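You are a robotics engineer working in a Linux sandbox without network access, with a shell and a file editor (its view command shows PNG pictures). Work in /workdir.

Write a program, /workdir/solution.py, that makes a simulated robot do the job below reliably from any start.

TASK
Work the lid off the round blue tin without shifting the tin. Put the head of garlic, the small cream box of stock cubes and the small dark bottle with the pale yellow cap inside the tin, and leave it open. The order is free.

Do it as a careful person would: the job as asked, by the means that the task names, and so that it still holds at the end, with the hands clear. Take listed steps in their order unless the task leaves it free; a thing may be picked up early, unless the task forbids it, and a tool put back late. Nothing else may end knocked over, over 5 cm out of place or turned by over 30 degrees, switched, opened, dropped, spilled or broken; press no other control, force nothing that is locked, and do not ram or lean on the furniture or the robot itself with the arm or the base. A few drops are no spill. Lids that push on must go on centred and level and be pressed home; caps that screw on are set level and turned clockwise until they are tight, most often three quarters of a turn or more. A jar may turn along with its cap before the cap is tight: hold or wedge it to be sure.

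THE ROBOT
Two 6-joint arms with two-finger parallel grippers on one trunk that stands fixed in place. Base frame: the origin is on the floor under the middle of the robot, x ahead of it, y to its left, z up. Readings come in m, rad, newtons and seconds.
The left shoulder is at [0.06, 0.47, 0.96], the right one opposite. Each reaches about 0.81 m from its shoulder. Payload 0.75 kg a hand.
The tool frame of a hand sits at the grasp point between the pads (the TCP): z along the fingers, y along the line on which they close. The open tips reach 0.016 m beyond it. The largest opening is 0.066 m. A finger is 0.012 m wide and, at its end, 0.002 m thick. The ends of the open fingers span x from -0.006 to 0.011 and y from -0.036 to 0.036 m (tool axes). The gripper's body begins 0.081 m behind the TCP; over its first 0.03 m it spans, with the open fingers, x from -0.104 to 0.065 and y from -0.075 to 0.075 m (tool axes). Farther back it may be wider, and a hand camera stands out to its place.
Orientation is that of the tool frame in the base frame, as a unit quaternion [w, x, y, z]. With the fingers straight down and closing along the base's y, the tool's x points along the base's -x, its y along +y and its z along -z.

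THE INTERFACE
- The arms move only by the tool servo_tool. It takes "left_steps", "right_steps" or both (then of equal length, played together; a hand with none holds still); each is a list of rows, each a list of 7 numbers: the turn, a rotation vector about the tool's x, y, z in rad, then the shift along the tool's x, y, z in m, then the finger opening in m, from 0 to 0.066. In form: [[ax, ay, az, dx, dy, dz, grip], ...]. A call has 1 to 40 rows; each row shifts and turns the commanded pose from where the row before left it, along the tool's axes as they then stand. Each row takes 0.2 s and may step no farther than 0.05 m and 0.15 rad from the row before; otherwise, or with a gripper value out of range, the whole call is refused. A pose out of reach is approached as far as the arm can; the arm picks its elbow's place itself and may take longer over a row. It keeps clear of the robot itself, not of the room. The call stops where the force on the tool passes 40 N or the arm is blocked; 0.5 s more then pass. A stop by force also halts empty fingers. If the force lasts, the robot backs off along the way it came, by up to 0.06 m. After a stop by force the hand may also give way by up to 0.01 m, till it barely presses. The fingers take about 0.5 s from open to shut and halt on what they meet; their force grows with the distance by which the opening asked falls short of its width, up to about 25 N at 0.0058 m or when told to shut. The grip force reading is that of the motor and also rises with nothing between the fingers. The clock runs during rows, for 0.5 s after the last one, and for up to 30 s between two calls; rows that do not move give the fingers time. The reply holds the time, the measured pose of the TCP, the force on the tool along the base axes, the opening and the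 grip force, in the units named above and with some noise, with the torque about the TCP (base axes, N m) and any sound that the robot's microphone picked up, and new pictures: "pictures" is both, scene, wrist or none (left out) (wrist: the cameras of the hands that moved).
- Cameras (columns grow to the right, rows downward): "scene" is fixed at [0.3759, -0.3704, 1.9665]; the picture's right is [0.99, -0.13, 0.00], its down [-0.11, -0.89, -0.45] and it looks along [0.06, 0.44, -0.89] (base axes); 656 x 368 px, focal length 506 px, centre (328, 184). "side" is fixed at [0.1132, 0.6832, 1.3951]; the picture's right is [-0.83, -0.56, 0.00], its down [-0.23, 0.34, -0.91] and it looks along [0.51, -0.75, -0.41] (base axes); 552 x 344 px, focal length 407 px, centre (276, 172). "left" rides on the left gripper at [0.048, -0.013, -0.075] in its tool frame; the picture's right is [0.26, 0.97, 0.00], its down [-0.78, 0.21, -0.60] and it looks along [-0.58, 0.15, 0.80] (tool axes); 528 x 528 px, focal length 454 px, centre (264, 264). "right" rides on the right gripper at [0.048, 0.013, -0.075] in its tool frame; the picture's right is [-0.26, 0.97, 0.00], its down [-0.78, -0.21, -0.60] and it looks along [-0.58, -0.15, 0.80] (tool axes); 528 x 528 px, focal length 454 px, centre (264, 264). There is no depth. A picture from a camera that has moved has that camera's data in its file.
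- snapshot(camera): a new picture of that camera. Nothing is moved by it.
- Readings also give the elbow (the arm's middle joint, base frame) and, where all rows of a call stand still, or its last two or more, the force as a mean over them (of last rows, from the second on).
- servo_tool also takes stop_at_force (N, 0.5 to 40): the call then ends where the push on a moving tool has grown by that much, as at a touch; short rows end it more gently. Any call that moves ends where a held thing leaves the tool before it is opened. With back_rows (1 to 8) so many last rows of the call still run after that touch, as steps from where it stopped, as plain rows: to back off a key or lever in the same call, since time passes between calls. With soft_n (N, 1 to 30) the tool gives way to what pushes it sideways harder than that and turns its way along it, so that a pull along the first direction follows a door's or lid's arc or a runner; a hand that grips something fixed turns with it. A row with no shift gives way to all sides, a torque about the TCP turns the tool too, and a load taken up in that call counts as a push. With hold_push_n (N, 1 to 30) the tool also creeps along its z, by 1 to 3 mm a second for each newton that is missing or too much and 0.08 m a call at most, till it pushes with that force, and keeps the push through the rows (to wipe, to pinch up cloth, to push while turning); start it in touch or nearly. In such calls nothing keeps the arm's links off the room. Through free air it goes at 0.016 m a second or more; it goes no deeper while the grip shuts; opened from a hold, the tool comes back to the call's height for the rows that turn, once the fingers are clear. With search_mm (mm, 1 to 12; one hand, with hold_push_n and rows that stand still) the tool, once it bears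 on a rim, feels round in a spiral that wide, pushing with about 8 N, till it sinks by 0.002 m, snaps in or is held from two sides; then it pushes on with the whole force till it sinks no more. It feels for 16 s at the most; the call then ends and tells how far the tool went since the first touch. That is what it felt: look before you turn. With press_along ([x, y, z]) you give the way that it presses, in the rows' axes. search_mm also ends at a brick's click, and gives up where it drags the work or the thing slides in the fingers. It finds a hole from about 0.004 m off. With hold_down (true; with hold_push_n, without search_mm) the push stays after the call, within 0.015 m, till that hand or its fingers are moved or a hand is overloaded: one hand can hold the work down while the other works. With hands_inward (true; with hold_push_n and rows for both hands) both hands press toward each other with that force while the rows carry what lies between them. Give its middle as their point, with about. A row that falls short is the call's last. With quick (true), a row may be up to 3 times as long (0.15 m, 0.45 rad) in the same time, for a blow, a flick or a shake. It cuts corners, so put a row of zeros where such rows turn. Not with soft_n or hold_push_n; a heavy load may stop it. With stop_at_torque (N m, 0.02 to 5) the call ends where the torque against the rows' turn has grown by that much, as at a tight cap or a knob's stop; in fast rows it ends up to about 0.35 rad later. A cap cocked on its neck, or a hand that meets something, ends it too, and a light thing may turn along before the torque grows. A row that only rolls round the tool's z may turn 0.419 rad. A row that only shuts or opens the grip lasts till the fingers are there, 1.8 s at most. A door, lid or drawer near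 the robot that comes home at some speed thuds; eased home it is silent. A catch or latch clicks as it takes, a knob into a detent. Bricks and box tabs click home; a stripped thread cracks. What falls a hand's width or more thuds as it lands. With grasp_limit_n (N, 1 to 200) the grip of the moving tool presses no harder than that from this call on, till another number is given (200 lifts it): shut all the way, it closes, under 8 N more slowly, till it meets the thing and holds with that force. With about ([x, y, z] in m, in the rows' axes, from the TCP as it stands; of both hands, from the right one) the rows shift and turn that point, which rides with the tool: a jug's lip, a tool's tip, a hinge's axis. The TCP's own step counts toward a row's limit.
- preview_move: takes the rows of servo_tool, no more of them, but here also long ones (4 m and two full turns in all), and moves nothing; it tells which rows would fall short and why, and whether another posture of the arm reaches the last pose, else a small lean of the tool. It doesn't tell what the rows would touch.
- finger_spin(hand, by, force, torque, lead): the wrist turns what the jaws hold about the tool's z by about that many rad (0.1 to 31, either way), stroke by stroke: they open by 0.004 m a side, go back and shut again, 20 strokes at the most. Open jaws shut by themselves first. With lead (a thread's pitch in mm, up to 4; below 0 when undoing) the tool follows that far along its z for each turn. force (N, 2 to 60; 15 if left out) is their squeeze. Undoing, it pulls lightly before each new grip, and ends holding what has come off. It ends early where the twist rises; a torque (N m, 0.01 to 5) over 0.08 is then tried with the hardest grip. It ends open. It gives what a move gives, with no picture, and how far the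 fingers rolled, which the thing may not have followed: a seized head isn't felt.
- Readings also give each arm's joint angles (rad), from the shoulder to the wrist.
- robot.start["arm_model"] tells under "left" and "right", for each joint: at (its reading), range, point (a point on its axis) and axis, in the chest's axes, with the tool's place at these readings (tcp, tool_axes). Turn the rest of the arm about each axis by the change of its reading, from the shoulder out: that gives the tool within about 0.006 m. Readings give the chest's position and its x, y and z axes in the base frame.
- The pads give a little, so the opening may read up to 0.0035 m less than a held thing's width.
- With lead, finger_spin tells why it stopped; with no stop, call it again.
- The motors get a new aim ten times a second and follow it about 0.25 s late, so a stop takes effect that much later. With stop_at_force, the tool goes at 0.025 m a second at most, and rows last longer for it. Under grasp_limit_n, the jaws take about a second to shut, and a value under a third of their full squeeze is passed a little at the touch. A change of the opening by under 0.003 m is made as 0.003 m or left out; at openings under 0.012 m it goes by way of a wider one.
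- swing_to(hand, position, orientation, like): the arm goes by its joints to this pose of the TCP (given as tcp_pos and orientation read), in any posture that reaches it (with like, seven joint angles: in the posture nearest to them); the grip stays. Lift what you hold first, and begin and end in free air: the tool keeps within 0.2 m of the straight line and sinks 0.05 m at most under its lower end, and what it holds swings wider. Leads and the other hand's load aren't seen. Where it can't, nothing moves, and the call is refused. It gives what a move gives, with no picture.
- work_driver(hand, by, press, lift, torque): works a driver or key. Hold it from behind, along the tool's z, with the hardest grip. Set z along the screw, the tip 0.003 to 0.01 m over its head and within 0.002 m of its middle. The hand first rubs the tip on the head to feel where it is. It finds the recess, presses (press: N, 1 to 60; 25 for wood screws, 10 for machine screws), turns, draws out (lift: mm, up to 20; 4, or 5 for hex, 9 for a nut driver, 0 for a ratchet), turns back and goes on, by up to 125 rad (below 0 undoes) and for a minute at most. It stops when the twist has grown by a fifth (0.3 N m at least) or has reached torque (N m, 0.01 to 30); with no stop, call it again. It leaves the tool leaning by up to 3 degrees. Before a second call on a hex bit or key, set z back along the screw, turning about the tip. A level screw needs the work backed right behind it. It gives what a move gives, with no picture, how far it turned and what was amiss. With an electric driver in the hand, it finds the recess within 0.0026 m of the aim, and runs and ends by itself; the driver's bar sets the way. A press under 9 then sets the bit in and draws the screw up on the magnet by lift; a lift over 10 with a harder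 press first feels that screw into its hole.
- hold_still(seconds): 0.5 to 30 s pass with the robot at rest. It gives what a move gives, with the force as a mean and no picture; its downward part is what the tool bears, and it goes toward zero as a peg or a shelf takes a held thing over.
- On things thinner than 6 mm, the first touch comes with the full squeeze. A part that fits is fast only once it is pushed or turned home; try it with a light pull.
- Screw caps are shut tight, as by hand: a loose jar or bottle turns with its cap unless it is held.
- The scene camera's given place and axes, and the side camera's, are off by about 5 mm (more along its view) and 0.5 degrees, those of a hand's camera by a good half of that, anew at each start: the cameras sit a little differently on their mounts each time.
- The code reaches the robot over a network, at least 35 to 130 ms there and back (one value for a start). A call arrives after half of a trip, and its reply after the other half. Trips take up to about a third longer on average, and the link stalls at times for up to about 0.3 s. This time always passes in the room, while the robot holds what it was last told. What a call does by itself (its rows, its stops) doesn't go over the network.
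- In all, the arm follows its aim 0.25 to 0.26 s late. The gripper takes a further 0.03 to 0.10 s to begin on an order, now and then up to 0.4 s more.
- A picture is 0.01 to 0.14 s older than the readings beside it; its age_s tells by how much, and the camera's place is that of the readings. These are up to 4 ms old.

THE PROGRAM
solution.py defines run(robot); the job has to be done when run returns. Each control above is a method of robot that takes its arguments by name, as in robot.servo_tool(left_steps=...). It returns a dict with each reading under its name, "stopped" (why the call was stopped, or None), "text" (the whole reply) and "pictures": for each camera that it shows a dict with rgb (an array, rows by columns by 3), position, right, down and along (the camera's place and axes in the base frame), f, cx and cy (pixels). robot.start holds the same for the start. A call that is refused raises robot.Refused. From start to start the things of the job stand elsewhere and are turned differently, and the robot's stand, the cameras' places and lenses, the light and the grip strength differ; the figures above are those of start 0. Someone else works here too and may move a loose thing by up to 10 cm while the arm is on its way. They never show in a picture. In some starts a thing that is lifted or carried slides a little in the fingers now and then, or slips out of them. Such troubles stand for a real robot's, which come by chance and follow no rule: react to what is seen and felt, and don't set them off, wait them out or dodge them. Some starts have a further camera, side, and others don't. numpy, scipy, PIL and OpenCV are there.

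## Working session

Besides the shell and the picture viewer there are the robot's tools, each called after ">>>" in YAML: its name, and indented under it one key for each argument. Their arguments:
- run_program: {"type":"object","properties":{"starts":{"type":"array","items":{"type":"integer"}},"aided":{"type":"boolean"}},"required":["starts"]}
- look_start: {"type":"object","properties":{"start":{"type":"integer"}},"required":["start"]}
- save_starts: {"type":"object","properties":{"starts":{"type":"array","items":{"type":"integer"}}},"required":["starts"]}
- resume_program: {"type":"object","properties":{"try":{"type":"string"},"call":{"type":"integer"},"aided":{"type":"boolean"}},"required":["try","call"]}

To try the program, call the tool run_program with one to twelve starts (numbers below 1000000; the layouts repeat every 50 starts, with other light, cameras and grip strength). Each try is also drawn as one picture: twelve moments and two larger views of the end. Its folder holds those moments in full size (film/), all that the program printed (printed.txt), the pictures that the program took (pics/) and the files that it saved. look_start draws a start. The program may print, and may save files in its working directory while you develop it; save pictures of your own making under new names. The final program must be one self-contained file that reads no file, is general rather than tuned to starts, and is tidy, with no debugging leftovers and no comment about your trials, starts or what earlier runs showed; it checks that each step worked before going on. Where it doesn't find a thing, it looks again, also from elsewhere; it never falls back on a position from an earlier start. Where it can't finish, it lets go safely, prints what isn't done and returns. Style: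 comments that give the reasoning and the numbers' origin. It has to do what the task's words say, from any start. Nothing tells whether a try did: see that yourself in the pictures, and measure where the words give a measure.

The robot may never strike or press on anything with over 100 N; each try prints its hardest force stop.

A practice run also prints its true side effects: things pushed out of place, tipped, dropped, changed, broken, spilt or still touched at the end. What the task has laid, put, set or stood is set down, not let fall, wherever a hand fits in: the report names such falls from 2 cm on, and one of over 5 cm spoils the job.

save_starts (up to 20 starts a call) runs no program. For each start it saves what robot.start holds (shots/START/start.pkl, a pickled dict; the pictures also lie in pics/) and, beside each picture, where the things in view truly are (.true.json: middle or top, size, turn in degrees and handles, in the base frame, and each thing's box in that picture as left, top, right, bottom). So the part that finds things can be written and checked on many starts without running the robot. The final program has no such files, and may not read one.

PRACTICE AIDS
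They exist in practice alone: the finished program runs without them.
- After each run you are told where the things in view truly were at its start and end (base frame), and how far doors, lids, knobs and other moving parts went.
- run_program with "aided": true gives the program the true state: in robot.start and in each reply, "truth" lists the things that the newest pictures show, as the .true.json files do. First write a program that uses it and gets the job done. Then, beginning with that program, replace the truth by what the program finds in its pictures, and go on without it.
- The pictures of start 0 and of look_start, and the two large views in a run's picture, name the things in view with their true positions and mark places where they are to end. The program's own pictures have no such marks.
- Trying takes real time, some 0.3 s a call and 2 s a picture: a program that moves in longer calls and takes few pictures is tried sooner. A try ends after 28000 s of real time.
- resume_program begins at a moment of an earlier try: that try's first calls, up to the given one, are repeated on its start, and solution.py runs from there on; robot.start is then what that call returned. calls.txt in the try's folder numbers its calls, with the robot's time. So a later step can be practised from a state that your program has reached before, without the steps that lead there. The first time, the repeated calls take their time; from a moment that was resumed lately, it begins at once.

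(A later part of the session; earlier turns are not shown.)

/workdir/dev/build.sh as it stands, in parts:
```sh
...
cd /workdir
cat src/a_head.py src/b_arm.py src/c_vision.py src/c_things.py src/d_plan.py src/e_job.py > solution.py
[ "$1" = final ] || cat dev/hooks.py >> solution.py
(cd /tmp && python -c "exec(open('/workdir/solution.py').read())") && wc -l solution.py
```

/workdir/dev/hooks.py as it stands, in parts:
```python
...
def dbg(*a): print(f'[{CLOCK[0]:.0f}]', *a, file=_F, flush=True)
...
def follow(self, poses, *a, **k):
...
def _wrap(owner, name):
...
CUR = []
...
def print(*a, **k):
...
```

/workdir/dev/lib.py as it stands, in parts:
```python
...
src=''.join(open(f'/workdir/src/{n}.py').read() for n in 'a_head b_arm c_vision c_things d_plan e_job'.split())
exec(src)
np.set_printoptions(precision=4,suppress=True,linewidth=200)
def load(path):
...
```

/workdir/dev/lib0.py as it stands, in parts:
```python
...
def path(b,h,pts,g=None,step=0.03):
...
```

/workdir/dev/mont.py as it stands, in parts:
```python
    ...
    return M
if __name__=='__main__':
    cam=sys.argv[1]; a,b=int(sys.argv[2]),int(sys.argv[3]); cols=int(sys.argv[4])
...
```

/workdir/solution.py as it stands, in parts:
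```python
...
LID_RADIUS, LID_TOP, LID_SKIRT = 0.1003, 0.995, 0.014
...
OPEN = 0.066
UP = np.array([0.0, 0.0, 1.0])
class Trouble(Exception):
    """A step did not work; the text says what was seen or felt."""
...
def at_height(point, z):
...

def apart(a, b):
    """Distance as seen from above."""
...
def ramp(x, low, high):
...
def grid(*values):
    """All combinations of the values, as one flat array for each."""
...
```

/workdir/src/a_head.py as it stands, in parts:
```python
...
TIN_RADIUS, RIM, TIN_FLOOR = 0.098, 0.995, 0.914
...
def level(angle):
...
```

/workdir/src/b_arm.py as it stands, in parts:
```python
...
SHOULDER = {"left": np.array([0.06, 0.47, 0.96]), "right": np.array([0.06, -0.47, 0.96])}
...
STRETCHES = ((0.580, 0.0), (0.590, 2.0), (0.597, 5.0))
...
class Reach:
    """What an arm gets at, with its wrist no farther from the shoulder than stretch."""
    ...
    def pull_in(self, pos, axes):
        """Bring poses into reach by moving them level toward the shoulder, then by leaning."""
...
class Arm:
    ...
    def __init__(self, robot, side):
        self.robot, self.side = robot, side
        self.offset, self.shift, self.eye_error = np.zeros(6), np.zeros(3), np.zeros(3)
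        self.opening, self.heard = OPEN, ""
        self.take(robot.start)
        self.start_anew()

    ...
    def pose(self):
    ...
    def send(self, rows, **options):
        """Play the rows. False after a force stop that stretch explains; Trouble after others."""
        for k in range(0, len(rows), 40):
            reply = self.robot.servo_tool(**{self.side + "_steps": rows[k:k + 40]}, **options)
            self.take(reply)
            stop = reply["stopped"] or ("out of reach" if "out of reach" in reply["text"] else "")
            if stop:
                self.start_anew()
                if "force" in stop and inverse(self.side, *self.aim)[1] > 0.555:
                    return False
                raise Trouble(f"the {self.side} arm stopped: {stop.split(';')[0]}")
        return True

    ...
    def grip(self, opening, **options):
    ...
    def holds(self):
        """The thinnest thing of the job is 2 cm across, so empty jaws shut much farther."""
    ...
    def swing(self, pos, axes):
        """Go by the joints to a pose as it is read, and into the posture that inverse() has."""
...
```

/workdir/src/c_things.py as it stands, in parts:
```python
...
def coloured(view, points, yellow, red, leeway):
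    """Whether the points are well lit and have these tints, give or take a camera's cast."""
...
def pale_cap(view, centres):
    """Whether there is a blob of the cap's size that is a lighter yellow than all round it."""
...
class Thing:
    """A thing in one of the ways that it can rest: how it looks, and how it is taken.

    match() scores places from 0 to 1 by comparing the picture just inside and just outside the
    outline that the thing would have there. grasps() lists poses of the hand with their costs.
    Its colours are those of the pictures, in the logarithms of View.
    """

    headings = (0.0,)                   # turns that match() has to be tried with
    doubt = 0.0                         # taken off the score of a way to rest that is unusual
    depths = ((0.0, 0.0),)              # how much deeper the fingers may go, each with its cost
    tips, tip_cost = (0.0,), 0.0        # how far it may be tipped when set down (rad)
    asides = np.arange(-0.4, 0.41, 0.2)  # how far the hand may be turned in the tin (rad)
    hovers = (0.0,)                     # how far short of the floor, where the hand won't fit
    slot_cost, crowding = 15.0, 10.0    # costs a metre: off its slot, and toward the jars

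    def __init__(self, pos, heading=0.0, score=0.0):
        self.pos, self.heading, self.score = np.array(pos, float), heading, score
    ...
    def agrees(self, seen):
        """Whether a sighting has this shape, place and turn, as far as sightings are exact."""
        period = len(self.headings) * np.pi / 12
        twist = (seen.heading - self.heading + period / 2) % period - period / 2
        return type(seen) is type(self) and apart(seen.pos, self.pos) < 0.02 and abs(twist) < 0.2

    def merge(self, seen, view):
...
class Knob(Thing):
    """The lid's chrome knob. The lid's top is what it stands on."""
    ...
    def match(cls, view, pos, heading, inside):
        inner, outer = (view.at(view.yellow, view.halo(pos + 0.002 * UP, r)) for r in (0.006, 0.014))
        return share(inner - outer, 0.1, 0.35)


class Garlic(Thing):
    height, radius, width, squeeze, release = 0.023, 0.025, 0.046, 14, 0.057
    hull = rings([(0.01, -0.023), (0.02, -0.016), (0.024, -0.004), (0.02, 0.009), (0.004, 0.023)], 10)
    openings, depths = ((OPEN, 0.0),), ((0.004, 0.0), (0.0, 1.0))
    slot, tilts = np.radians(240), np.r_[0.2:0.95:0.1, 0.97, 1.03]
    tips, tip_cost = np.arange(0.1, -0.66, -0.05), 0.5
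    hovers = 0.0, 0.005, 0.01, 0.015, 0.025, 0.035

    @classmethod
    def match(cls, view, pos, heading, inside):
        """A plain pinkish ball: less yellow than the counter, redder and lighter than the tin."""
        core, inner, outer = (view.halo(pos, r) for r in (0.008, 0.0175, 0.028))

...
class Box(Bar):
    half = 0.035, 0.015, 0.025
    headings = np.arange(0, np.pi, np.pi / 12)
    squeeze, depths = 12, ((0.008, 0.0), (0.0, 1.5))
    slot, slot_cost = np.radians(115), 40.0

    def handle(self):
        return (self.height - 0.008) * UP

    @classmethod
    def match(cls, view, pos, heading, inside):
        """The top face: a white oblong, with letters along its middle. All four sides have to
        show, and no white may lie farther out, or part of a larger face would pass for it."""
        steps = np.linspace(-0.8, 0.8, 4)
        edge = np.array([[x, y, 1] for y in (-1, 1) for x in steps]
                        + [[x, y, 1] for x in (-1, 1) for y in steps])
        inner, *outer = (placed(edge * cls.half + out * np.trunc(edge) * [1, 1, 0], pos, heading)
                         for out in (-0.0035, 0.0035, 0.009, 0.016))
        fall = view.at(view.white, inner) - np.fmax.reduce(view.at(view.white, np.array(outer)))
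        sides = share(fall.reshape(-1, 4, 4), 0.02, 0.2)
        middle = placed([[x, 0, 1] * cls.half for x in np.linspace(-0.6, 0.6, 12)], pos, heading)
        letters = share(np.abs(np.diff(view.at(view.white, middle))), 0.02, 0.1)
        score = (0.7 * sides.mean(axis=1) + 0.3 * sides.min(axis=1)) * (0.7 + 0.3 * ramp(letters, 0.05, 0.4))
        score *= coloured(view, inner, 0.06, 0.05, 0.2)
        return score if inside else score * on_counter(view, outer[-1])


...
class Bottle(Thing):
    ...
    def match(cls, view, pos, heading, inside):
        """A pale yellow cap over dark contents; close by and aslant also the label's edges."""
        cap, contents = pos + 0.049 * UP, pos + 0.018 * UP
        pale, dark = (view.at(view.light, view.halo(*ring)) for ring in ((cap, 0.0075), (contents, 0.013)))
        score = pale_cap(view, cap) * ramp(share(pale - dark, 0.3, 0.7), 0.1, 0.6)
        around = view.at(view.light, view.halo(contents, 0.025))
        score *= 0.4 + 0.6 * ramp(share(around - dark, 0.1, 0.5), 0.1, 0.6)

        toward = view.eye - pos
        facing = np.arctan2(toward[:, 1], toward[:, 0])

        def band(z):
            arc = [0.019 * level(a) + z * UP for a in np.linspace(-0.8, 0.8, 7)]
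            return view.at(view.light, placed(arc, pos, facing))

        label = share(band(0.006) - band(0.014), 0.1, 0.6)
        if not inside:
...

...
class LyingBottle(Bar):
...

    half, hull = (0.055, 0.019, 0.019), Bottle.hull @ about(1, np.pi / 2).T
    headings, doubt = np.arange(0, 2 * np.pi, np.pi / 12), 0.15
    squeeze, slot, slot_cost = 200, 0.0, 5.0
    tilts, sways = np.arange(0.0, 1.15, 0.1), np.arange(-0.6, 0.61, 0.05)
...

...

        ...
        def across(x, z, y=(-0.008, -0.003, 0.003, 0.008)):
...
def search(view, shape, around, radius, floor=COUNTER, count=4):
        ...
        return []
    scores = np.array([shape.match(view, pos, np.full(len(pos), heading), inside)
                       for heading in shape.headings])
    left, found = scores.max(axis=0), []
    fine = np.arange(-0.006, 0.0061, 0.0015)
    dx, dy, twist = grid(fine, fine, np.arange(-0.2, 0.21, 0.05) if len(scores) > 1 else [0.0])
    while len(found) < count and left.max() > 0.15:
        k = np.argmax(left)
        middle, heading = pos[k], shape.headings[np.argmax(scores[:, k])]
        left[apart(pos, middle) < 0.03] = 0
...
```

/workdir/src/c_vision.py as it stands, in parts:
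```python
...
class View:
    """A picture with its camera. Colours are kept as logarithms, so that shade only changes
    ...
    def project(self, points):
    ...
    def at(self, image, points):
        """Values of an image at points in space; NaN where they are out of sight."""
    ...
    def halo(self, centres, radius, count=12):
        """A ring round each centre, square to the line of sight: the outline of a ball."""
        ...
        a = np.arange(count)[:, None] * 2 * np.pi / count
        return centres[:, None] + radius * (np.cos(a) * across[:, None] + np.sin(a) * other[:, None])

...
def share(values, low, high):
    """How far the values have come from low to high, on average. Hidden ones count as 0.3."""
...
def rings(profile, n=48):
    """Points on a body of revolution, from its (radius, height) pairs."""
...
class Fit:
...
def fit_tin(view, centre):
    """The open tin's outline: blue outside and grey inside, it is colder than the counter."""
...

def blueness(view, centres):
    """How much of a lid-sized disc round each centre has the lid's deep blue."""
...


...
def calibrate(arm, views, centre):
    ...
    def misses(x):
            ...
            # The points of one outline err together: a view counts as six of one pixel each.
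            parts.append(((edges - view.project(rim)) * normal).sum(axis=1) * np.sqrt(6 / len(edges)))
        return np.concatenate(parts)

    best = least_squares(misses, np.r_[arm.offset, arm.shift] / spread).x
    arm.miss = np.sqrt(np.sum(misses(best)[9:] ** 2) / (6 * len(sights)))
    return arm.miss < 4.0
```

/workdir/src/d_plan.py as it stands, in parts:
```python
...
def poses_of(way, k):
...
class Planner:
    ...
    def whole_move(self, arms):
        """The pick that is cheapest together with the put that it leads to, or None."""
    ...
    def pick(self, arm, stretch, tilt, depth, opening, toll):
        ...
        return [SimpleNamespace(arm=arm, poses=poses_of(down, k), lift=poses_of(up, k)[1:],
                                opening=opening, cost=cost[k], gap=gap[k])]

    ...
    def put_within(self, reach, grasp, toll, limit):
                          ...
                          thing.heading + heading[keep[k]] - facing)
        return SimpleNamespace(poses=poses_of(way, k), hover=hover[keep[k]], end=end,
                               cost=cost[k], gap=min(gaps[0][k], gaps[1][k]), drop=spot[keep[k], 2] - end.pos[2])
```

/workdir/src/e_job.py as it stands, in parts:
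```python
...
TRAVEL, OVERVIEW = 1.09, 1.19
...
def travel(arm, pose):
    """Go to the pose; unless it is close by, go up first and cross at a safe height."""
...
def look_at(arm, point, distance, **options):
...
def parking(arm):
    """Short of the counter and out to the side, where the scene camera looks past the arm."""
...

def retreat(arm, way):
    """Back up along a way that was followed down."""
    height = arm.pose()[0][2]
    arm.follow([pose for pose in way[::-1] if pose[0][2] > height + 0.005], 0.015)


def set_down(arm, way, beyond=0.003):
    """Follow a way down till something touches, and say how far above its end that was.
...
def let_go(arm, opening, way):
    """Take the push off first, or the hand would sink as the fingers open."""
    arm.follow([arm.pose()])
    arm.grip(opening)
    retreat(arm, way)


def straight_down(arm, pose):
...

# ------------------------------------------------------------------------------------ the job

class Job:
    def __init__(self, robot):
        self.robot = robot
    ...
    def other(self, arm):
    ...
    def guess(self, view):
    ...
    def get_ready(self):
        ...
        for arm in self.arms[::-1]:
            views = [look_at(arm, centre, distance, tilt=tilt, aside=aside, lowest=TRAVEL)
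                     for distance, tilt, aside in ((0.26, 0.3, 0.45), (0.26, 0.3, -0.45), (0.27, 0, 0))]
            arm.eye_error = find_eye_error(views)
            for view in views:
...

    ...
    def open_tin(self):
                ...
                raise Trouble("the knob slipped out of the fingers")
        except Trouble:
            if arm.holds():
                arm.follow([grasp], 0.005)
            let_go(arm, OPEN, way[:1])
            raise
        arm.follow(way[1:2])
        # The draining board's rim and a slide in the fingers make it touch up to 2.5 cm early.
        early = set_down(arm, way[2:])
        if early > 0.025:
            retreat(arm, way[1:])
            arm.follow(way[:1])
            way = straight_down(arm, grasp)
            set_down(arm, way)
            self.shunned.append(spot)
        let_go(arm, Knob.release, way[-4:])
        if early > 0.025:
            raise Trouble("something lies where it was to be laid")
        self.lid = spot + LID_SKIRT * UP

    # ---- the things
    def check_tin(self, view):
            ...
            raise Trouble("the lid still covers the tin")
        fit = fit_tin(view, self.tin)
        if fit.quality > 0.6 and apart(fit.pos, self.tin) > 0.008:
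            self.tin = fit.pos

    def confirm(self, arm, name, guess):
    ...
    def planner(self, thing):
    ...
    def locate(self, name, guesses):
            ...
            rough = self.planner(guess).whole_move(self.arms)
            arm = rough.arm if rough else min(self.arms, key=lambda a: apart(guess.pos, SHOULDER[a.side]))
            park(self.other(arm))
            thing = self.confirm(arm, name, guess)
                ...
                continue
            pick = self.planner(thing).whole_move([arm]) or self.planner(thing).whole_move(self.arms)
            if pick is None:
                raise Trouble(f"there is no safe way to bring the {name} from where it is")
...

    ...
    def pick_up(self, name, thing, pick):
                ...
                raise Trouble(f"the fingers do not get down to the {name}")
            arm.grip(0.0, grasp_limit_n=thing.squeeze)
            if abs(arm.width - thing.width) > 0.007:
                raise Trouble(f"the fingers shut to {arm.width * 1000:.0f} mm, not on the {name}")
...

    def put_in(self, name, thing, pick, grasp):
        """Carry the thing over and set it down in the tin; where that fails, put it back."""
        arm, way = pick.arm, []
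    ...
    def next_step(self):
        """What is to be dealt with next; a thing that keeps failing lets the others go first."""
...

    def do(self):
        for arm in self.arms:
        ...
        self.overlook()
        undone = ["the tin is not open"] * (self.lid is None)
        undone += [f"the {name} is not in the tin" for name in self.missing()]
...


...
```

```bash
cd /workdir; cat > /tmp/edit1.py <<'EOF'
import re
def sub(path, old, new, count=1):
    s = open(path).read()
    assert s.count(old) >= 1, (path, old)
    assert count != 1 or s.count(old) == 1, (path, old, s.count(old))
    open(path, 'w').write(s.replace(old, new))

# ---- arm
sub('src/b_arm.py', '''        self.opening, self.heard = OPEN, ""
''', '''        self.opening, self.heard = OPEN, ""
        self.way_back = None    # for a load: the way down to where it was taken, and the opening
''')
sub('src/b_arm.py', '''                raise Trouble(f"the {self.side} arm stopped: {stop.split(';')[0]}")''',
 '''                reason = stop.split(";")[0].split("): ")[-1]
                raise Trouble(f"the {self.side} arm stopped: {reason}")''')

# ---- vision
sub('src/c_vision.py', '''        return centres[:, None] + radius * (np.cos(a) * across[:, None] + np.sin(a) * other[:, None])''',
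 '''        ring = np.cos(a) * across[:, None] + np.sin(a) * other[:, None]
        return centres[:, None] + radius * ring''')
sub('src/c_vision.py', '''            parts.append(((edges - view.project(rim)) * normal).sum(axis=1) * np.sqrt(6 / len(edges)))''',
 '''            off = ((edges - view.project(rim)) * normal).sum(axis=1)
            parts.append(off * np.sqrt(6 / len(edges)))''')
sub('src/c_vision.py', '''    arm.miss = np.sqrt(np.sum(misses(best)[9:] ** 2) / (6 * len(sights)))
    return arm.miss < 4.0
''', '''    # The last call of misses() also leaves the arm with the best values.
    pixels_off = np.sqrt(np.sum(misses(best)[9:] ** 2) / (6 * len(sights)))
    return pixels_off < 4.0
''')
sub('src/c_vision.py', '''def blueness(view, centres):''', '''def find_tin(view, centre):
    """The middle of the open tin's rim: at the centre, else up to 12 cm off; or None."""
    dx, dy = grid(*[np.arange(-0.12, 0.121, 0.02)] * 2)
    for k in np.argsort(np.hypot(dx, dy)):
        fit = fit_tin(view, centre + [dx[k], dy[k], 0.0])
        if fit.quality > 0.75:
            return fit.pos
    return None


def blueness(view, centres):''')

# ---- things
sub('src/c_things.py', '''    headings = (0.0,)                   # turns that match() has to be tried with
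''', '''    period = 0.0                        # the turn after which it looks the same; 0 if round
''')
sub('src/c_things.py', '''        period = len(self.headings) * np.pi / 12
        twist = (seen.heading - self.heading + period / 2) % period - period / 2
        return type(seen) is type(self) and apart(seen.pos, self.pos) < 0.02 and abs(twist) < 0.2
''', '''        twist = (seen.heading - self.heading) % self.period if self.period else 0.0
        return (type(seen) is type(self) and apart(seen.pos, self.pos) < 0.02
                and min(twist, self.period - twist) < 0.2)
''')
sub('src/c_things.py', '''        inner, outer = (view.at(view.yellow, view.halo(pos + 0.002 * UP, r)) for r in (0.006, 0.014))
        return share(inner - outer, 0.1, 0.35)
''', '''        """A spot that is less blue than the lid all round it."""
        inner, outer = (view.halo(pos + 0.002 * UP, radius) for radius in (0.006, 0.014))
        return share(view.at(view.yellow, inner) - view.at(view.yellow, outer), 0.1, 0.35)
''')
sub('src/c_things.py', '''    hull = rings([(0.01, -0.023), (0.02, -0.016), (0.024, -0.004), (0.02, 0.009), (0.004, 0.023)], 10)
''', '''    hull = rings([(0.01, -0.023), (0.02, -0.016), (0.024, -0.004), (0.02, 0.009),
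                  (0.004, 0.023)], 10)
''')
sub('src/c_things.py', '''    half = 0.035, 0.015, 0.025
    headings = np.arange(0, np.pi, np.pi / 12)
''', '''    half, period = (0.035, 0.015, 0.025), np.pi
''')
sub('src/c_things.py', '''        score = (0.7 * sides.mean(axis=1) + 0.3 * sides.min(axis=1)) * (0.7 + 0.3 * ramp(letters, 0.05, 0.4))
        score *= coloured(view, inner, 0.06, 0.05, 0.2)
''', '''        score = 0.7 * sides.mean(axis=1) + 0.3 * sides.min(axis=1)
        score *= (0.7 + 0.3 * ramp(letters, 0.05, 0.4)) * coloured(view, inner, 0.06, 0.05, 0.2)
''')
sub('src/c_things.py', '''        pale, dark = (view.at(view.light, view.halo(*ring)) for ring in ((cap, 0.0075), (contents, 0.013)))
        score = pale_cap(view, cap) * ramp(share(pale - dark, 0.3, 0.7), 0.1, 0.6)
        around = view.at(view.light, view.halo(contents, 0.025))
''', '''        pale, dark, around = (view.at(view.light, view.halo(*ring))
                              for ring in ((cap, 0.0075), (contents, 0.013), (contents, 0.025)))
        score = pale_cap(view, cap) * ramp(share(pale - dark, 0.3, 0.7), 0.1, 0.6)
''')
sub('src/c_things.py', '''    headings, doubt = np.arange(0, 2 * np.pi, np.pi / 12), 0.15
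''', '''    period, doubt = 2 * np.pi, 0.15
''')
sub('src/c_things.py', '''    scores = np.array([shape.match(view, pos, np.full(len(pos), heading), inside)
                       for heading in shape.headings])
''', '''    headings = np.radians(np.arange(0, max(round(np.degrees(shape.period)), 1), 15))
    scores = np.array([shape.match(view, pos, np.full(len(pos), heading), inside)
                       for heading in headings])
''')
sub('src/c_things.py', '''if len(scores) > 1 else [0.0])''', '''if shape.period else [0.0])''')
sub('src/c_things.py', '''shape.headings[np.argmax(scores[:, k])]''', '''headings[np.argmax(scores[:, k])]''')

# ---- plan
sub('src/d_plan.py', '''opening=opening, cost=cost[k], gap=gap[k])]''', '''opening=opening, cost=cost[k])]''')
sub('src/d_plan.py', '''        return SimpleNamespace(poses=poses_of(way, k), hover=hover[keep[k]], end=end,
                               cost=cost[k], gap=min(gaps[0][k], gaps[1][k]), drop=spot[keep[k], 2] - end.pos[2])
''', '''        return SimpleNamespace(poses=poses_of(way, k), hover=hover[keep[k]], end=end, cost=cost[k])
''')

# ---- job
sub('src/e_job.py', '''

# ------------------------------------------------------------------------------------ the job
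''', '''

def put_back(arm):
    """Return a load to where it was taken, crossing at the height that it was lifted to."""
    (way, opening), (pos, axes) = arm.way_back, arm.pose()
    if np.linalg.norm(pos - way[-1][0]) < 0.04:
        arm.follow(way[-1:], 0.005)
    else:
        arm.follow([Reach(arm, STRETCHES[1][0]).pull_in(at_height(pos, way[0][0][2]), axes)])
        set_down(arm, way)
    let_go(arm, opening, way)


# ------------------------------------------------------------------------------------ the job
''')
sub('src/e_job.py', '''            views = [look_at(arm, centre, distance, tilt=tilt, aside=aside, lowest=TRAVEL)
                     for distance, tilt, aside in ((0.26, 0.3, 0.45), (0.26, 0.3, -0.45), (0.27, 0, 0))]
''', '''            sides = (0.26, 0.3, 0.45), (0.26, 0.3, -0.45), (0.27, 0.0, 0.0)
            views = [look_at(arm, centre, distance, tilt=tilt, aside=aside, lowest=TRAVEL)
                     for distance, tilt, aside in sides]
''')
sub('src/e_job.py', '''        arm.follow([arm.pose()])
        arm.grip(0.0, grasp_limit_n=Knob.squeeze)
''', '''        arm.follow([arm.pose()])
        arm.way_back = way, Knob.release
        arm.grip(0.0, grasp_limit_n=Knob.squeeze)
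''')
sub('src/e_job.py', '''        except Trouble:
            if arm.holds():
                arm.follow([grasp], 0.005)
            let_go(arm, OPEN, way[:1])
            raise
        arm.follow(way[1:2])
        # The draining board's rim and a slide in the fingers make it touch up to 2.5 cm early.
        early = set_down(arm, way[2:])
        if early > 0.025:
            retreat(arm, way[1:])
            arm.follow(way[:1])
            way = straight_down(arm, grasp)
            set_down(arm, way)
            self.shunned.append(spot)
        let_go(arm, Knob.release, way[-4:])
        if early > 0.025:
            raise Trouble("something lies where it was to be laid")
        self.lid = spot + LID_SKIRT * UP
''', '''        except Trouble:
            if not arm.holds():
                let_go(arm, OPEN, way[:1])
            raise
        arm.follow(way[1:2])
        # The draining board's rim and a slide in the fingers make it touch up to 2.5 cm early.
        if set_down(arm, way[2:]) > 0.025:
            self.shunned.append(spot)
            raise Trouble("something lies where it was to be laid")
        let_go(arm, Knob.release, way[2:])
        self.lid = spot + LID_SKIRT * UP
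''')
sub('src/e_job.py', '''        fit = fit_tin(view, self.tin)
        if fit.quality > 0.6 and apart(fit.pos, self.tin) > 0.008:
            self.tin = fit.pos
''', '''        centre = find_tin(view, self.tin)
        if centre is not None and apart(centre, self.tin) > 0.008:
            for thing in self.inside.values():
                thing.pos += centre - self.tin
            self.tin = centre
''')
sub('src/e_job.py', '''            arm = rough.arm if rough else min(self.arms, key=lambda a: apart(guess.pos, SHOULDER[a.side]))
''', '''            arm = rough.arm if rough else self.left if guess.pos[1] > 0 else self.right
''')
sub('src/e_job.py', '''            pick = self.planner(thing).whole_move([arm]) or self.planner(thing).whole_move(self.arms)
''', '''            planner = self.planner(thing)
            pick = planner.whole_move([arm]) or planner.whole_move([self.other(arm)])
''')
sub('src/e_job.py', '''            arm.grip(0.0, grasp_limit_n=thing.squeeze)
''', '''            arm.way_back = pick.lift[:0:-1] + [arm.pose()], pick.opening
            arm.grip(0.0, grasp_limit_n=thing.squeeze)
''')
sub('src/e_job.py', '''        """Carry the thing over and set it down in the tin; where that fails, put it back."""''',
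 '''        """Carry the thing over and set it down in the tin."""''')
sub('src/e_job.py', '''            retreat(arm, way)
            if arm.holds():
                way = pick.lift[:0:-1] + [grasp]
                set_down(arm, way)
                let_go(arm, pick.opening, way)
            raise
''', '''            retreat(arm, way)
            raise
''')
s = open('src/e_job.py').read()
a = s.index('    def do(self):'); b = s.index('        undone = ["the tin is not open"]')
s = s[:a] + '''    def unfold(self):
        """Bring both arms into the posture that all further moves keep."""
        for arm in self.arms:
            try:
                arm.swing(*parking(arm))
            except self.robot.Refused:
                travel(arm, parking(arm))

    def attempt(self, name, step):
        """Try a step, after putting back what a failed one has left in a hand."""
        try:
            for arm in self.arms:
                if arm.holds():
                    put_back(arm)
            step()
        except (Trouble, self.robot.Refused) as trouble:
            self.failures[name] += 1
            print(f"Trouble with the {name}: {trouble}.")
            return False
        return True

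    def do(self):
        self.attempt("arms", self.unfold)
        while True:
            name, step = self.next_step()
            if name is None or self.failures[name] >= 6:
                break
            self.attempt(name, step)
        for _ in range(3):
            if self.attempt("arms", self.overlook):
                break
''' + s[b:]
open('src/e_job.py', 'w').write(s)
EOF
python /tmp/edit1.py && awk 'length>100{print FILENAME": "FNR": "length}' src/*.py
cat > dev/patch.py <<'EOF'
"""Adds dev-only fields to the source text."""
def patch(s):
    for old, new in (("opening=opening, cost=cost[k])]", "opening=opening, cost=cost[k], gap=gap[k])]"),
                     ("end=end, cost=cost[k])", "end=end, cost=cost[k], gap=min(gaps[0][k], gaps[1][k]), drop=spot[keep[k], 2] - end.pos[2])"),
                     ("    return pixels_off < 4.0", "    arm.miss = pixels_off\n    return pixels_off < 4.0")):
        assert s.count(old) == 1, old
        s = s.replace(old, new)
    return s
if __name__ == '__main__':
    p = '/workdir/solution.py'; s = patch(open(p).read()); open(p, 'w').write(s)
EOF
sed -i 's#^exec(src)#sys.path.insert(0,"/workdir/dev"); from patch import patch; exec(patch(src))#' dev/lib.py
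sed -i 's#^\[ "$1" = final \] || cat dev/hooks.py >> solution.py#[ "$1" = final ] || { python dev/patch.py; cat dev/hooks.py >> solution.py; }\n[ -n "$2" ] \&\& cat dev/$2 >> solution.py#' dev/build.sh; cat dev/build.sh; grep -rn "headings" dev/t2[2-8].py dev/ml.py | head
```

```text
#!/bin/bash
cd /workdir
cat src/a_head.py src/b_arm.py src/c_vision.py src/c_things.py src/d_plan.py src/e_job.py > solution.py
[ "$1" = final ] || { python dev/patch.py; cat dev/hooks.py >> solution.py; }
[ -n "$2" ] && cat dev/$2 >> solution.py
(cd /tmp && python -c "exec(open('/workdir/solution.py').read())") && wc -l solution.py
```

```bash
cd /workdir; cat > dev/inject.py <<'EOF'


# ---- dev: pretend that each way down is blocked once
_SEEN = set()
@_wrap(None, 'set_down')
def _w(f, arm, way, *a):
    import inspect
    callers = [x.function for x in inspect.stack(0)]
    key = None
    if 'put_back' not in callers and 'take_knob' not in callers:
        key = 'lid' if 'open_tin' in callers else CUR[0]
    if key and key not in _SEEN:
        _SEEN.add(key); arm.follow([p for p in way if p[0][2] > way[-1][0][2] + 0.035], 0.015); dbg('INJECT', key); return 0.04
    return f(arm, way, *a)
EOF
cat > /tmp/t_tin.py <<'EOF'
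import sys; sys.path.insert(0,'/workdir/dev')
from lib import *
import time
rng=np.random.default_rng(0)
for r in sorted(glob.glob('/workdir/runs/021_*')):
    L=pickle.load(open(r+'/log.pkl','rb'))
    es=[e for e in L if e['cam']=='scene' and 'bring' in e['tag']]
    for e in (es[0],es[-1]):
        v=View(e['pic']); t=e['T'].get('biscuit tin'); c=at_height(t['centre'],RIM)
        base=find_tin(v,c); a=rng.uniform(0,7); d=rng.uniform(.04,.1)*level(a)
        t0=time.time(); f=find_tin(v,c+d)
        print(r[-8:],((base-c)*1000).round(1),(d*1000).round(),None if f is None else ((f-base)*1000).round(1),round(time.time()-t0,1))
EOF
python /tmp/t_tin.py; dev/build.sh hooks inject.py
```

```text
start104 [1.  9.2 0. ] [-14. -54.   0.] [-0.3 -0.3  0. ] 0.2
start104 [1.  9.2 0. ] [39. 12.  0.] [0.4 0.2 0. ] 0.0
start107 [ 8.2 -2.5  0. ] [ 79. -53.   0.] [ 0.8 -0.5  0. ] 0.3
start107 [ 8.3 -2.8  0. ] [-38. -75.   0.] [ 0.3 -1.   0. ] 0.4
start111 [12.   2.4  0. ] [-76. -59.   0.] [-0.6 -0.5  0. ] 0.7
start111 [12.1  2.3  0. ] [ 34. -22.   0.] [ 0.8 -0.1  0. ] 0.0
start112 [ 5.1 -8.6  0. ] [ 40. -12.   0.] [ 0.8 -0.2  0. ] 0.0
start112 [ 4.2 -8.5  0. ] [ 19. -47.   0.] [ 0.9 -0.8  0. ] 0.1
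start117 [-6.3 -1.1  0. ] [ 70. -17.   0.] [ 0.2 -0.4  0. ] 0.4
start117 [-6.2 -1.1  0. ] [-33.  56.   0.] [-0.6  0.5  0. ] 0.2
start152 [4.6 0.7 0. ] [47.  9.  0.] [0.6 0.2 0. ] 0.0
start152 [4.6 0.7 0. ] [ -1. -79.   0.] [-0.1 -0.5  0. ] 0.4
start153 [11.9  6.3  0. ] [-25. -58.   0.] [-0.1 -0.4  0. ] 0.3
start153 [11.8  6.7  0. ] [76. 63.  0.] [0.8 0.6 0. ] 0.3
start158 [0.8 0.8 0. ] [  7. -79.   0.] [-0.7 -2.8  0. ] 0.4
start158 [1.3 1.2 0. ] [  7. -63.   0.] [-0.8 -4.5  0. ] 0.2
1719 solution.py
```

>>> run_program:
  starts: [158,104,152]
  aided: true

```text
start 158: the program ran to its end; ended at 503 s after 330 calls; force stops 0; side effects: none; picture: runs/022_start158/film.png
truly, at the start (base frame, m): biscuit tin middle [0.54, -0.02, 0.952], turned -90.0 degrees; bottle of vanilla essence middle [0.724, 0.185, 0.965], turned -46.0 degrees; head of garlic middle [0.517, -0.21, 0.933], turned -177.0 degrees; box of stock cubes middle [0.583, 0.179, 0.935], turned 124.0 degrees; lid middle [0.54, -0.02, 0.998], turned -90.0 degrees
truly, at the end (base frame, m): biscuit tin middle [0.54, -0.021, 0.952], turned -90.0 degrees; bottle of vanilla essence middle [0.583, 0.016, 0.969], turned -67.0 degrees; head of garlic middle [0.577, -0.047, 0.937], turned 178.0 degrees; box of stock cubes middle [0.509, -0.02, 0.939], turned 132.0 degrees; lid middle [0.548, 0.52, 0.93], turned -49.0 degrees; rice cooker lever middle [0.583, -0.412, 0.974], slid to -0.0 (shut 0.0, open 0.016)
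truly, parts that move: rice cooker lever slides from 0 (shut) to 16 (open) mm: -0 at the start, -0 to -0 on the way, -0 at the end; third counter drawer slides from 0 (shut) to 370 (open) mm: 0 at the start, 0 to 0 on the way, 0 at the end; second counter drawer slides from 0 (shut) to 370 (open) mm: 0 at the start, 0 to 0 on the way, 0 at the end
Trouble with the lid: something lies where it was to be laid.
Trouble with the box of stock cubes: the way down into the tin is blocked for the box of stock cubes.
Trouble with the head of garlic: the way down into the tin is blocked for the head of garlic.
Trouble with the small bottle: the way down into the tin is blocked for the small bottle.
Done.

start 104: the program ran to its end; ended at 528 s after 352 calls; force stops 0; side effects: none; picture: runs/022_start104/film.png
truly, at the start (base frame, m): biscuit tin middle [0.44, 0.08, 0.952], turned -90.0 degrees; bottle of vanilla essence middle [0.613, 0.181, 0.965], turned -39.0 degrees; head of garlic middle [0.379, -0.168, 0.933], turned 16.0 degrees; box of stock cubes middle [0.436, 0.269, 0.935], turned 126.0 degrees; lid middle [0.44, 0.08, 0.998], turned -90.0 degrees; rice cooker lever middle [0.483, -0.312, 0.974], slid to -0.0 (shut 0.0, open 0.016); rice cooker lid middle [0.64, -0.29, 1.135], turned -90.0 degrees; rice cooker pot middle [0.64, -0.29, 1.033], turned -90.0 degrees; rice cooker middle [0.634, -0.291, 1.005], turned -82.0 degrees
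truly, at the end (base frame, m): biscuit tin middle [0.441, 0.082, 0.952], turned -90.0 degrees; bottle of vanilla essence middle [0.433, 0.06, 0.969], turned -48.0 degrees; head of garlic middle [0.482, 0.044, 0.937], turned 16.0 degrees; box of stock cubes middle [0.446, 0.102, 0.939], turned 136.0 degrees; lid middle [0.505, 0.617, 0.93], turned -26.0 degrees; rice cooker lever middle [0.483, -0.312, 0.974], slid to -0.0 (shut 0.0, open 0.016); rice cooker lid middle [0.64, -0.29, 1.135], turned -90.0 degrees
truly, parts that move: rice cooker lever slides from 0 (shut) to 16 (open) mm: -0 at the start, -0 to -0 on the way, -0 at the end; third counter drawer slides from 0 (shut) to 370 (open) mm: 0 at the start, 0 to 0 on the way, 0 at the end; fourth counter drawer slides from 0 (shut) to 370 (open) mm: 0 at the start, 0 to 0 on the way, 0 at the end
Trouble with the lid: something lies where it was to be laid.
Trouble with the box of stock cubes: the way down into the tin is blocked for the box of stock cubes.
Trouble with the head of garlic: the head of garlic is no longer where it was seen.
Trouble with the head of garlic: the way down into the tin is blocked for the head of garlic.
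Trouble with the small bottle: the way down into the tin is blocked for the small bottle.
Done.

start 152: the program ran to its end; ended at 778 s after 441 calls; force stops 8, the hardest at 40 N; side effects: none; picture: runs/022_start152/film.png
truly, at the start (base frame, m): biscuit tin middle [0.44, -0.12, 0.952], turned -90.0 degrees; bottle of vanilla essence middle [0.672, 0.048, 0.965], turned -104.0 degrees; head of garlic middle [0.32, -0.269, 0.933], turned 56.0 degrees; box of stock cubes middle [0.349, 0.181, 0.935], turned -135.0 degrees; lid middle [0.44, -0.12, 0.998], turned -90.0 degrees
truly, at the end (base frame, m): biscuit tin middle [0.441, -0.119, 0.952], turned -90.0 degrees; bottle of vanilla essence middle [0.687, -0.034, 0.929], turned 49.0 degrees; head of garlic middle [0.426, -0.16, 0.937], turned 63.0 degrees; box of stock cubes middle [0.479, -0.084, 0.939], turned -149.0 degrees; rice cooker lever middle [0.48, -0.525, 0.974], slid to -0.0 (shut 0.0, open 0.016); lid middle [0.43, 0.422, 0.93], turned -51.0 degrees; rice cooker lid middle [0.636, -0.491, 1.135], turned -86.0 degrees; rice cooker pot middle [0.635, -0.491, 1.033], turned -86.0 degrees; rice cooker middle [0.63, -0.493, 1.005], turned -78.0 degrees
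truly, parts that move: rice cooker lever slides from 0 (shut) to 16 (open) mm: -0 at the start, -0 to -0 on the way, -0 at the end; third counter drawer slides from 0 (shut) to 370 (open) mm: 0 at the start, 0 to 0 on the way, 0 at the end; second counter drawer slides from 0 (shut) to 370 (open) mm: 0 at the start, 0 to 0 on the way, 0 at the end; first counter drawer slides from 0 (shut) to 370 (open) mm: 0 at the start, 0 to 0 on the way, 0 at the end
Trouble with the lid: something lies where it was to be laid.
Trouble with the box of stock cubes: the way down into the tin is blocked for the box of stock cubes.
Trouble with the head of garlic: the way down into the tin is blocked for the head of garlic.
Trouble with the small bottle: the way down into the tin is blocked for the small bottle.
Trouble with the small bottle: the small bottle is no longer where it was seen.
Trouble with the small bottle: the fingers shut to 0 mm, not on the small bottle.
Trouble with the small bottle: the fingers shut to 0 mm, not on the small bottle.
Trouble with the small bottle: the fingers shut to 0 mm, not on the small bottle.
Trouble with the small bottle: the fingers shut to 0 mm, not on the small bottle.
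Not done: the small bottle is not in the tin.
```

```bash
cd /workdir; grep -nE "PICK|GOT|DOWN|PUT|INSIDE|PRINT|STOP|INJECT|HEARD" runs/022_start152/dbg.txt | cut -c1-200
```

```text
19:[42] STOP servo_tool stopped in row 7 (left hand): the force on the tool passed its limit at 40 N (the readings are from after the stop); the commanded pose is now the measured one
31:[54] DOWN 1.9 (0.0,)  w 0.0661
34:[59] HEARD ['heard: pop']
39:[67] INJECT lid
40:[67] PRINT Trouble with the lid: something lies where it was to be laid.
43:[78] STOP servo_tool stopped in row 3 (left hand): the force on the tool passed its limit at 40 N (the readings are from after the stop); the commanded pose is now the measured one
44:[79] STOP servo_tool stopped in row 2 (left hand): the force on the tool passed its limit at 40 N (the readings are from after the stop); the commanded pose is now the measured one
46:[82] STOP servo_tool stopped in row 7 (left hand): the force on the tool passed its limit at 40 N (the readings are from after the stop); the commanded pose is now the measured one
47:[83] STOP servo_tool stopped in row 2 (left hand): the force on the tool passed its limit at 40 N (the readings are from after the stop); the commanded pose is now the measured one
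59:[94] DOWN -0.2 ()  w 0.0197
61:[97] HEARD ['heard: snap']
64:[100] STOP servo_tool stopped in row 3 (left hand): the force on the tool passed its limit at 40 N (the readings are from after the stop); the commanded pose is now the measured one
77:[126] STOP servo_tool stopped in row 3 (left hand): the force on the tool passed its limit at 40 N (the readings are from after the stop); the commanded pose is now the measured one
88:[136] DOWN -0.2 (0.0,)  w 0.0655
91:[141] HEARD ['heard: pop']
94:[144] STOP servo_tool stopped in row 3 (left hand): the force on the tool passed its limit at 40 N (the readings are from after the stop); the commanded pose is now the measured one
107:[161] DOWN 0.6 ()  w 0.0194
121:[184] PICK box of stock cubes right cost 1.2 gap 23.6 open 58.0 err [-3.8 -4.  -0. ]
128:[196] GOT box of stock cubes err [-5.7 -5.3 -1. ] w 0.0293
132:[203] INJECT box of stock cubes
134:[205] PRINT Trouble with the box of stock cubes: the way down into the tin is blocked for the box of stock cubes.
156:[232] DOWN 0.6 () ('foot', np.float64(-4.0), 'tilt', 4) w 0.029
176:[258] PICK box of stock cubes right cost 1.2 gap 23.6 open 58.0 err [-4. -3. -0.]
182:[268] GOT box of stock cubes err [-4.8 -4.  -0. ] w 0.0304
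201:[291] DOWN 1.7 (0.003,) ('foot', np.float64(0.0), 'tilt', 6) w 0.029
205:[296] PUT box of stock cubes [ 33.7  28.3 -56. ]
209:[300] INSIDE box of stock cubes 1.0 true-planned [ 4.5  6.2 -0. ] tilt 0
218:[310] PICK head of garlic right cost 0.7 gap 12.1 open 66.0 err [ 1.2  1.  -0. ]
224:[319] GOT head of garlic err [ 0.6 -1.4 -0. ] w 0.0435
228:[326] INJECT head of garlic
230:[328] PRINT Trouble with the head of garlic: the way down into the tin is blocked for the head of garlic.
252:[351] DOWN 0.8 () ('foot', np.float64(-4.0), 'tilt', 0) w 0.0435
264:[367] PICK head of garlic right cost 0.9 gap 12.0 open 66.0 err [ 1.8  1.1 -0. ]
271:[379] GOT head of garlic err [ 2.8 -1.  -0. ] w 0.0432
287:[399] DOWN -4.4 (0.003,) ('foot', np.float64(-9.0), 'tilt', 35) w 0.0426
291:[405] PUT head of garlic [  0. -33. -58.]
295:[408] INSIDE head of garlic 1.0 true-planned [-14.8  -8.5   0. ] tilt 26
303:[417] PICK small bottle left cost 0.0 gap 80.2 open 48.0 err [-5.2  4.4  0. ]
309:[425] GOT small bottle err [-4.4  0.9  0. ] w 0.0206
313:[432] INJECT small bottle
315:[434] PRINT Trouble with the small bottle: the way down into the tin is blocked for the small bottle.
332:[456] DOWN 28.2 () ('foot', np.float64(24.0), 'tilt', 1) w 0.0206
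367:[512] PICK small bottle right cost 0.0 gap 90.0 open 48.0 err [   8.7 -198.6   36. ]
370:[515] PRINT Trouble with the small bottle: the small bottle is no longer where it was seen.
401:[566] PICK small bottle right cost 0.0 gap 90.0 open 48.0 err [   9.8 -198.6   36. ]
412:[582] PRINT Trouble with the small bottle: the fingers shut to 0 mm, not on the small bottle.
444:[634] PICK small bottle right cost 0.0 gap 90.2 open 48.0 err [  10.2 -198.1   36. ]
454:[648] PRINT Trouble with the small bottle: the fingers shut to 0 mm, not on the small bottle.
486:[698] PICK small bottle right cost 0.0 gap 90.0 open 48.0 err [   9.5 -198.5   36. ]
496:[712] PRINT Trouble with the small bottle: the fingers shut to 0 mm, not on the small bottle.
528:[762] PICK small bottle right cost 0.0 gap 90.0 open 48.0 err [   9.2 -199.    36. ]
537:[773] PRINT Trouble with the small bottle: the fingers shut to 0 mm, not on the small bottle.
540:[778] PRINT Not done: the small bottle is not in the tin.
```

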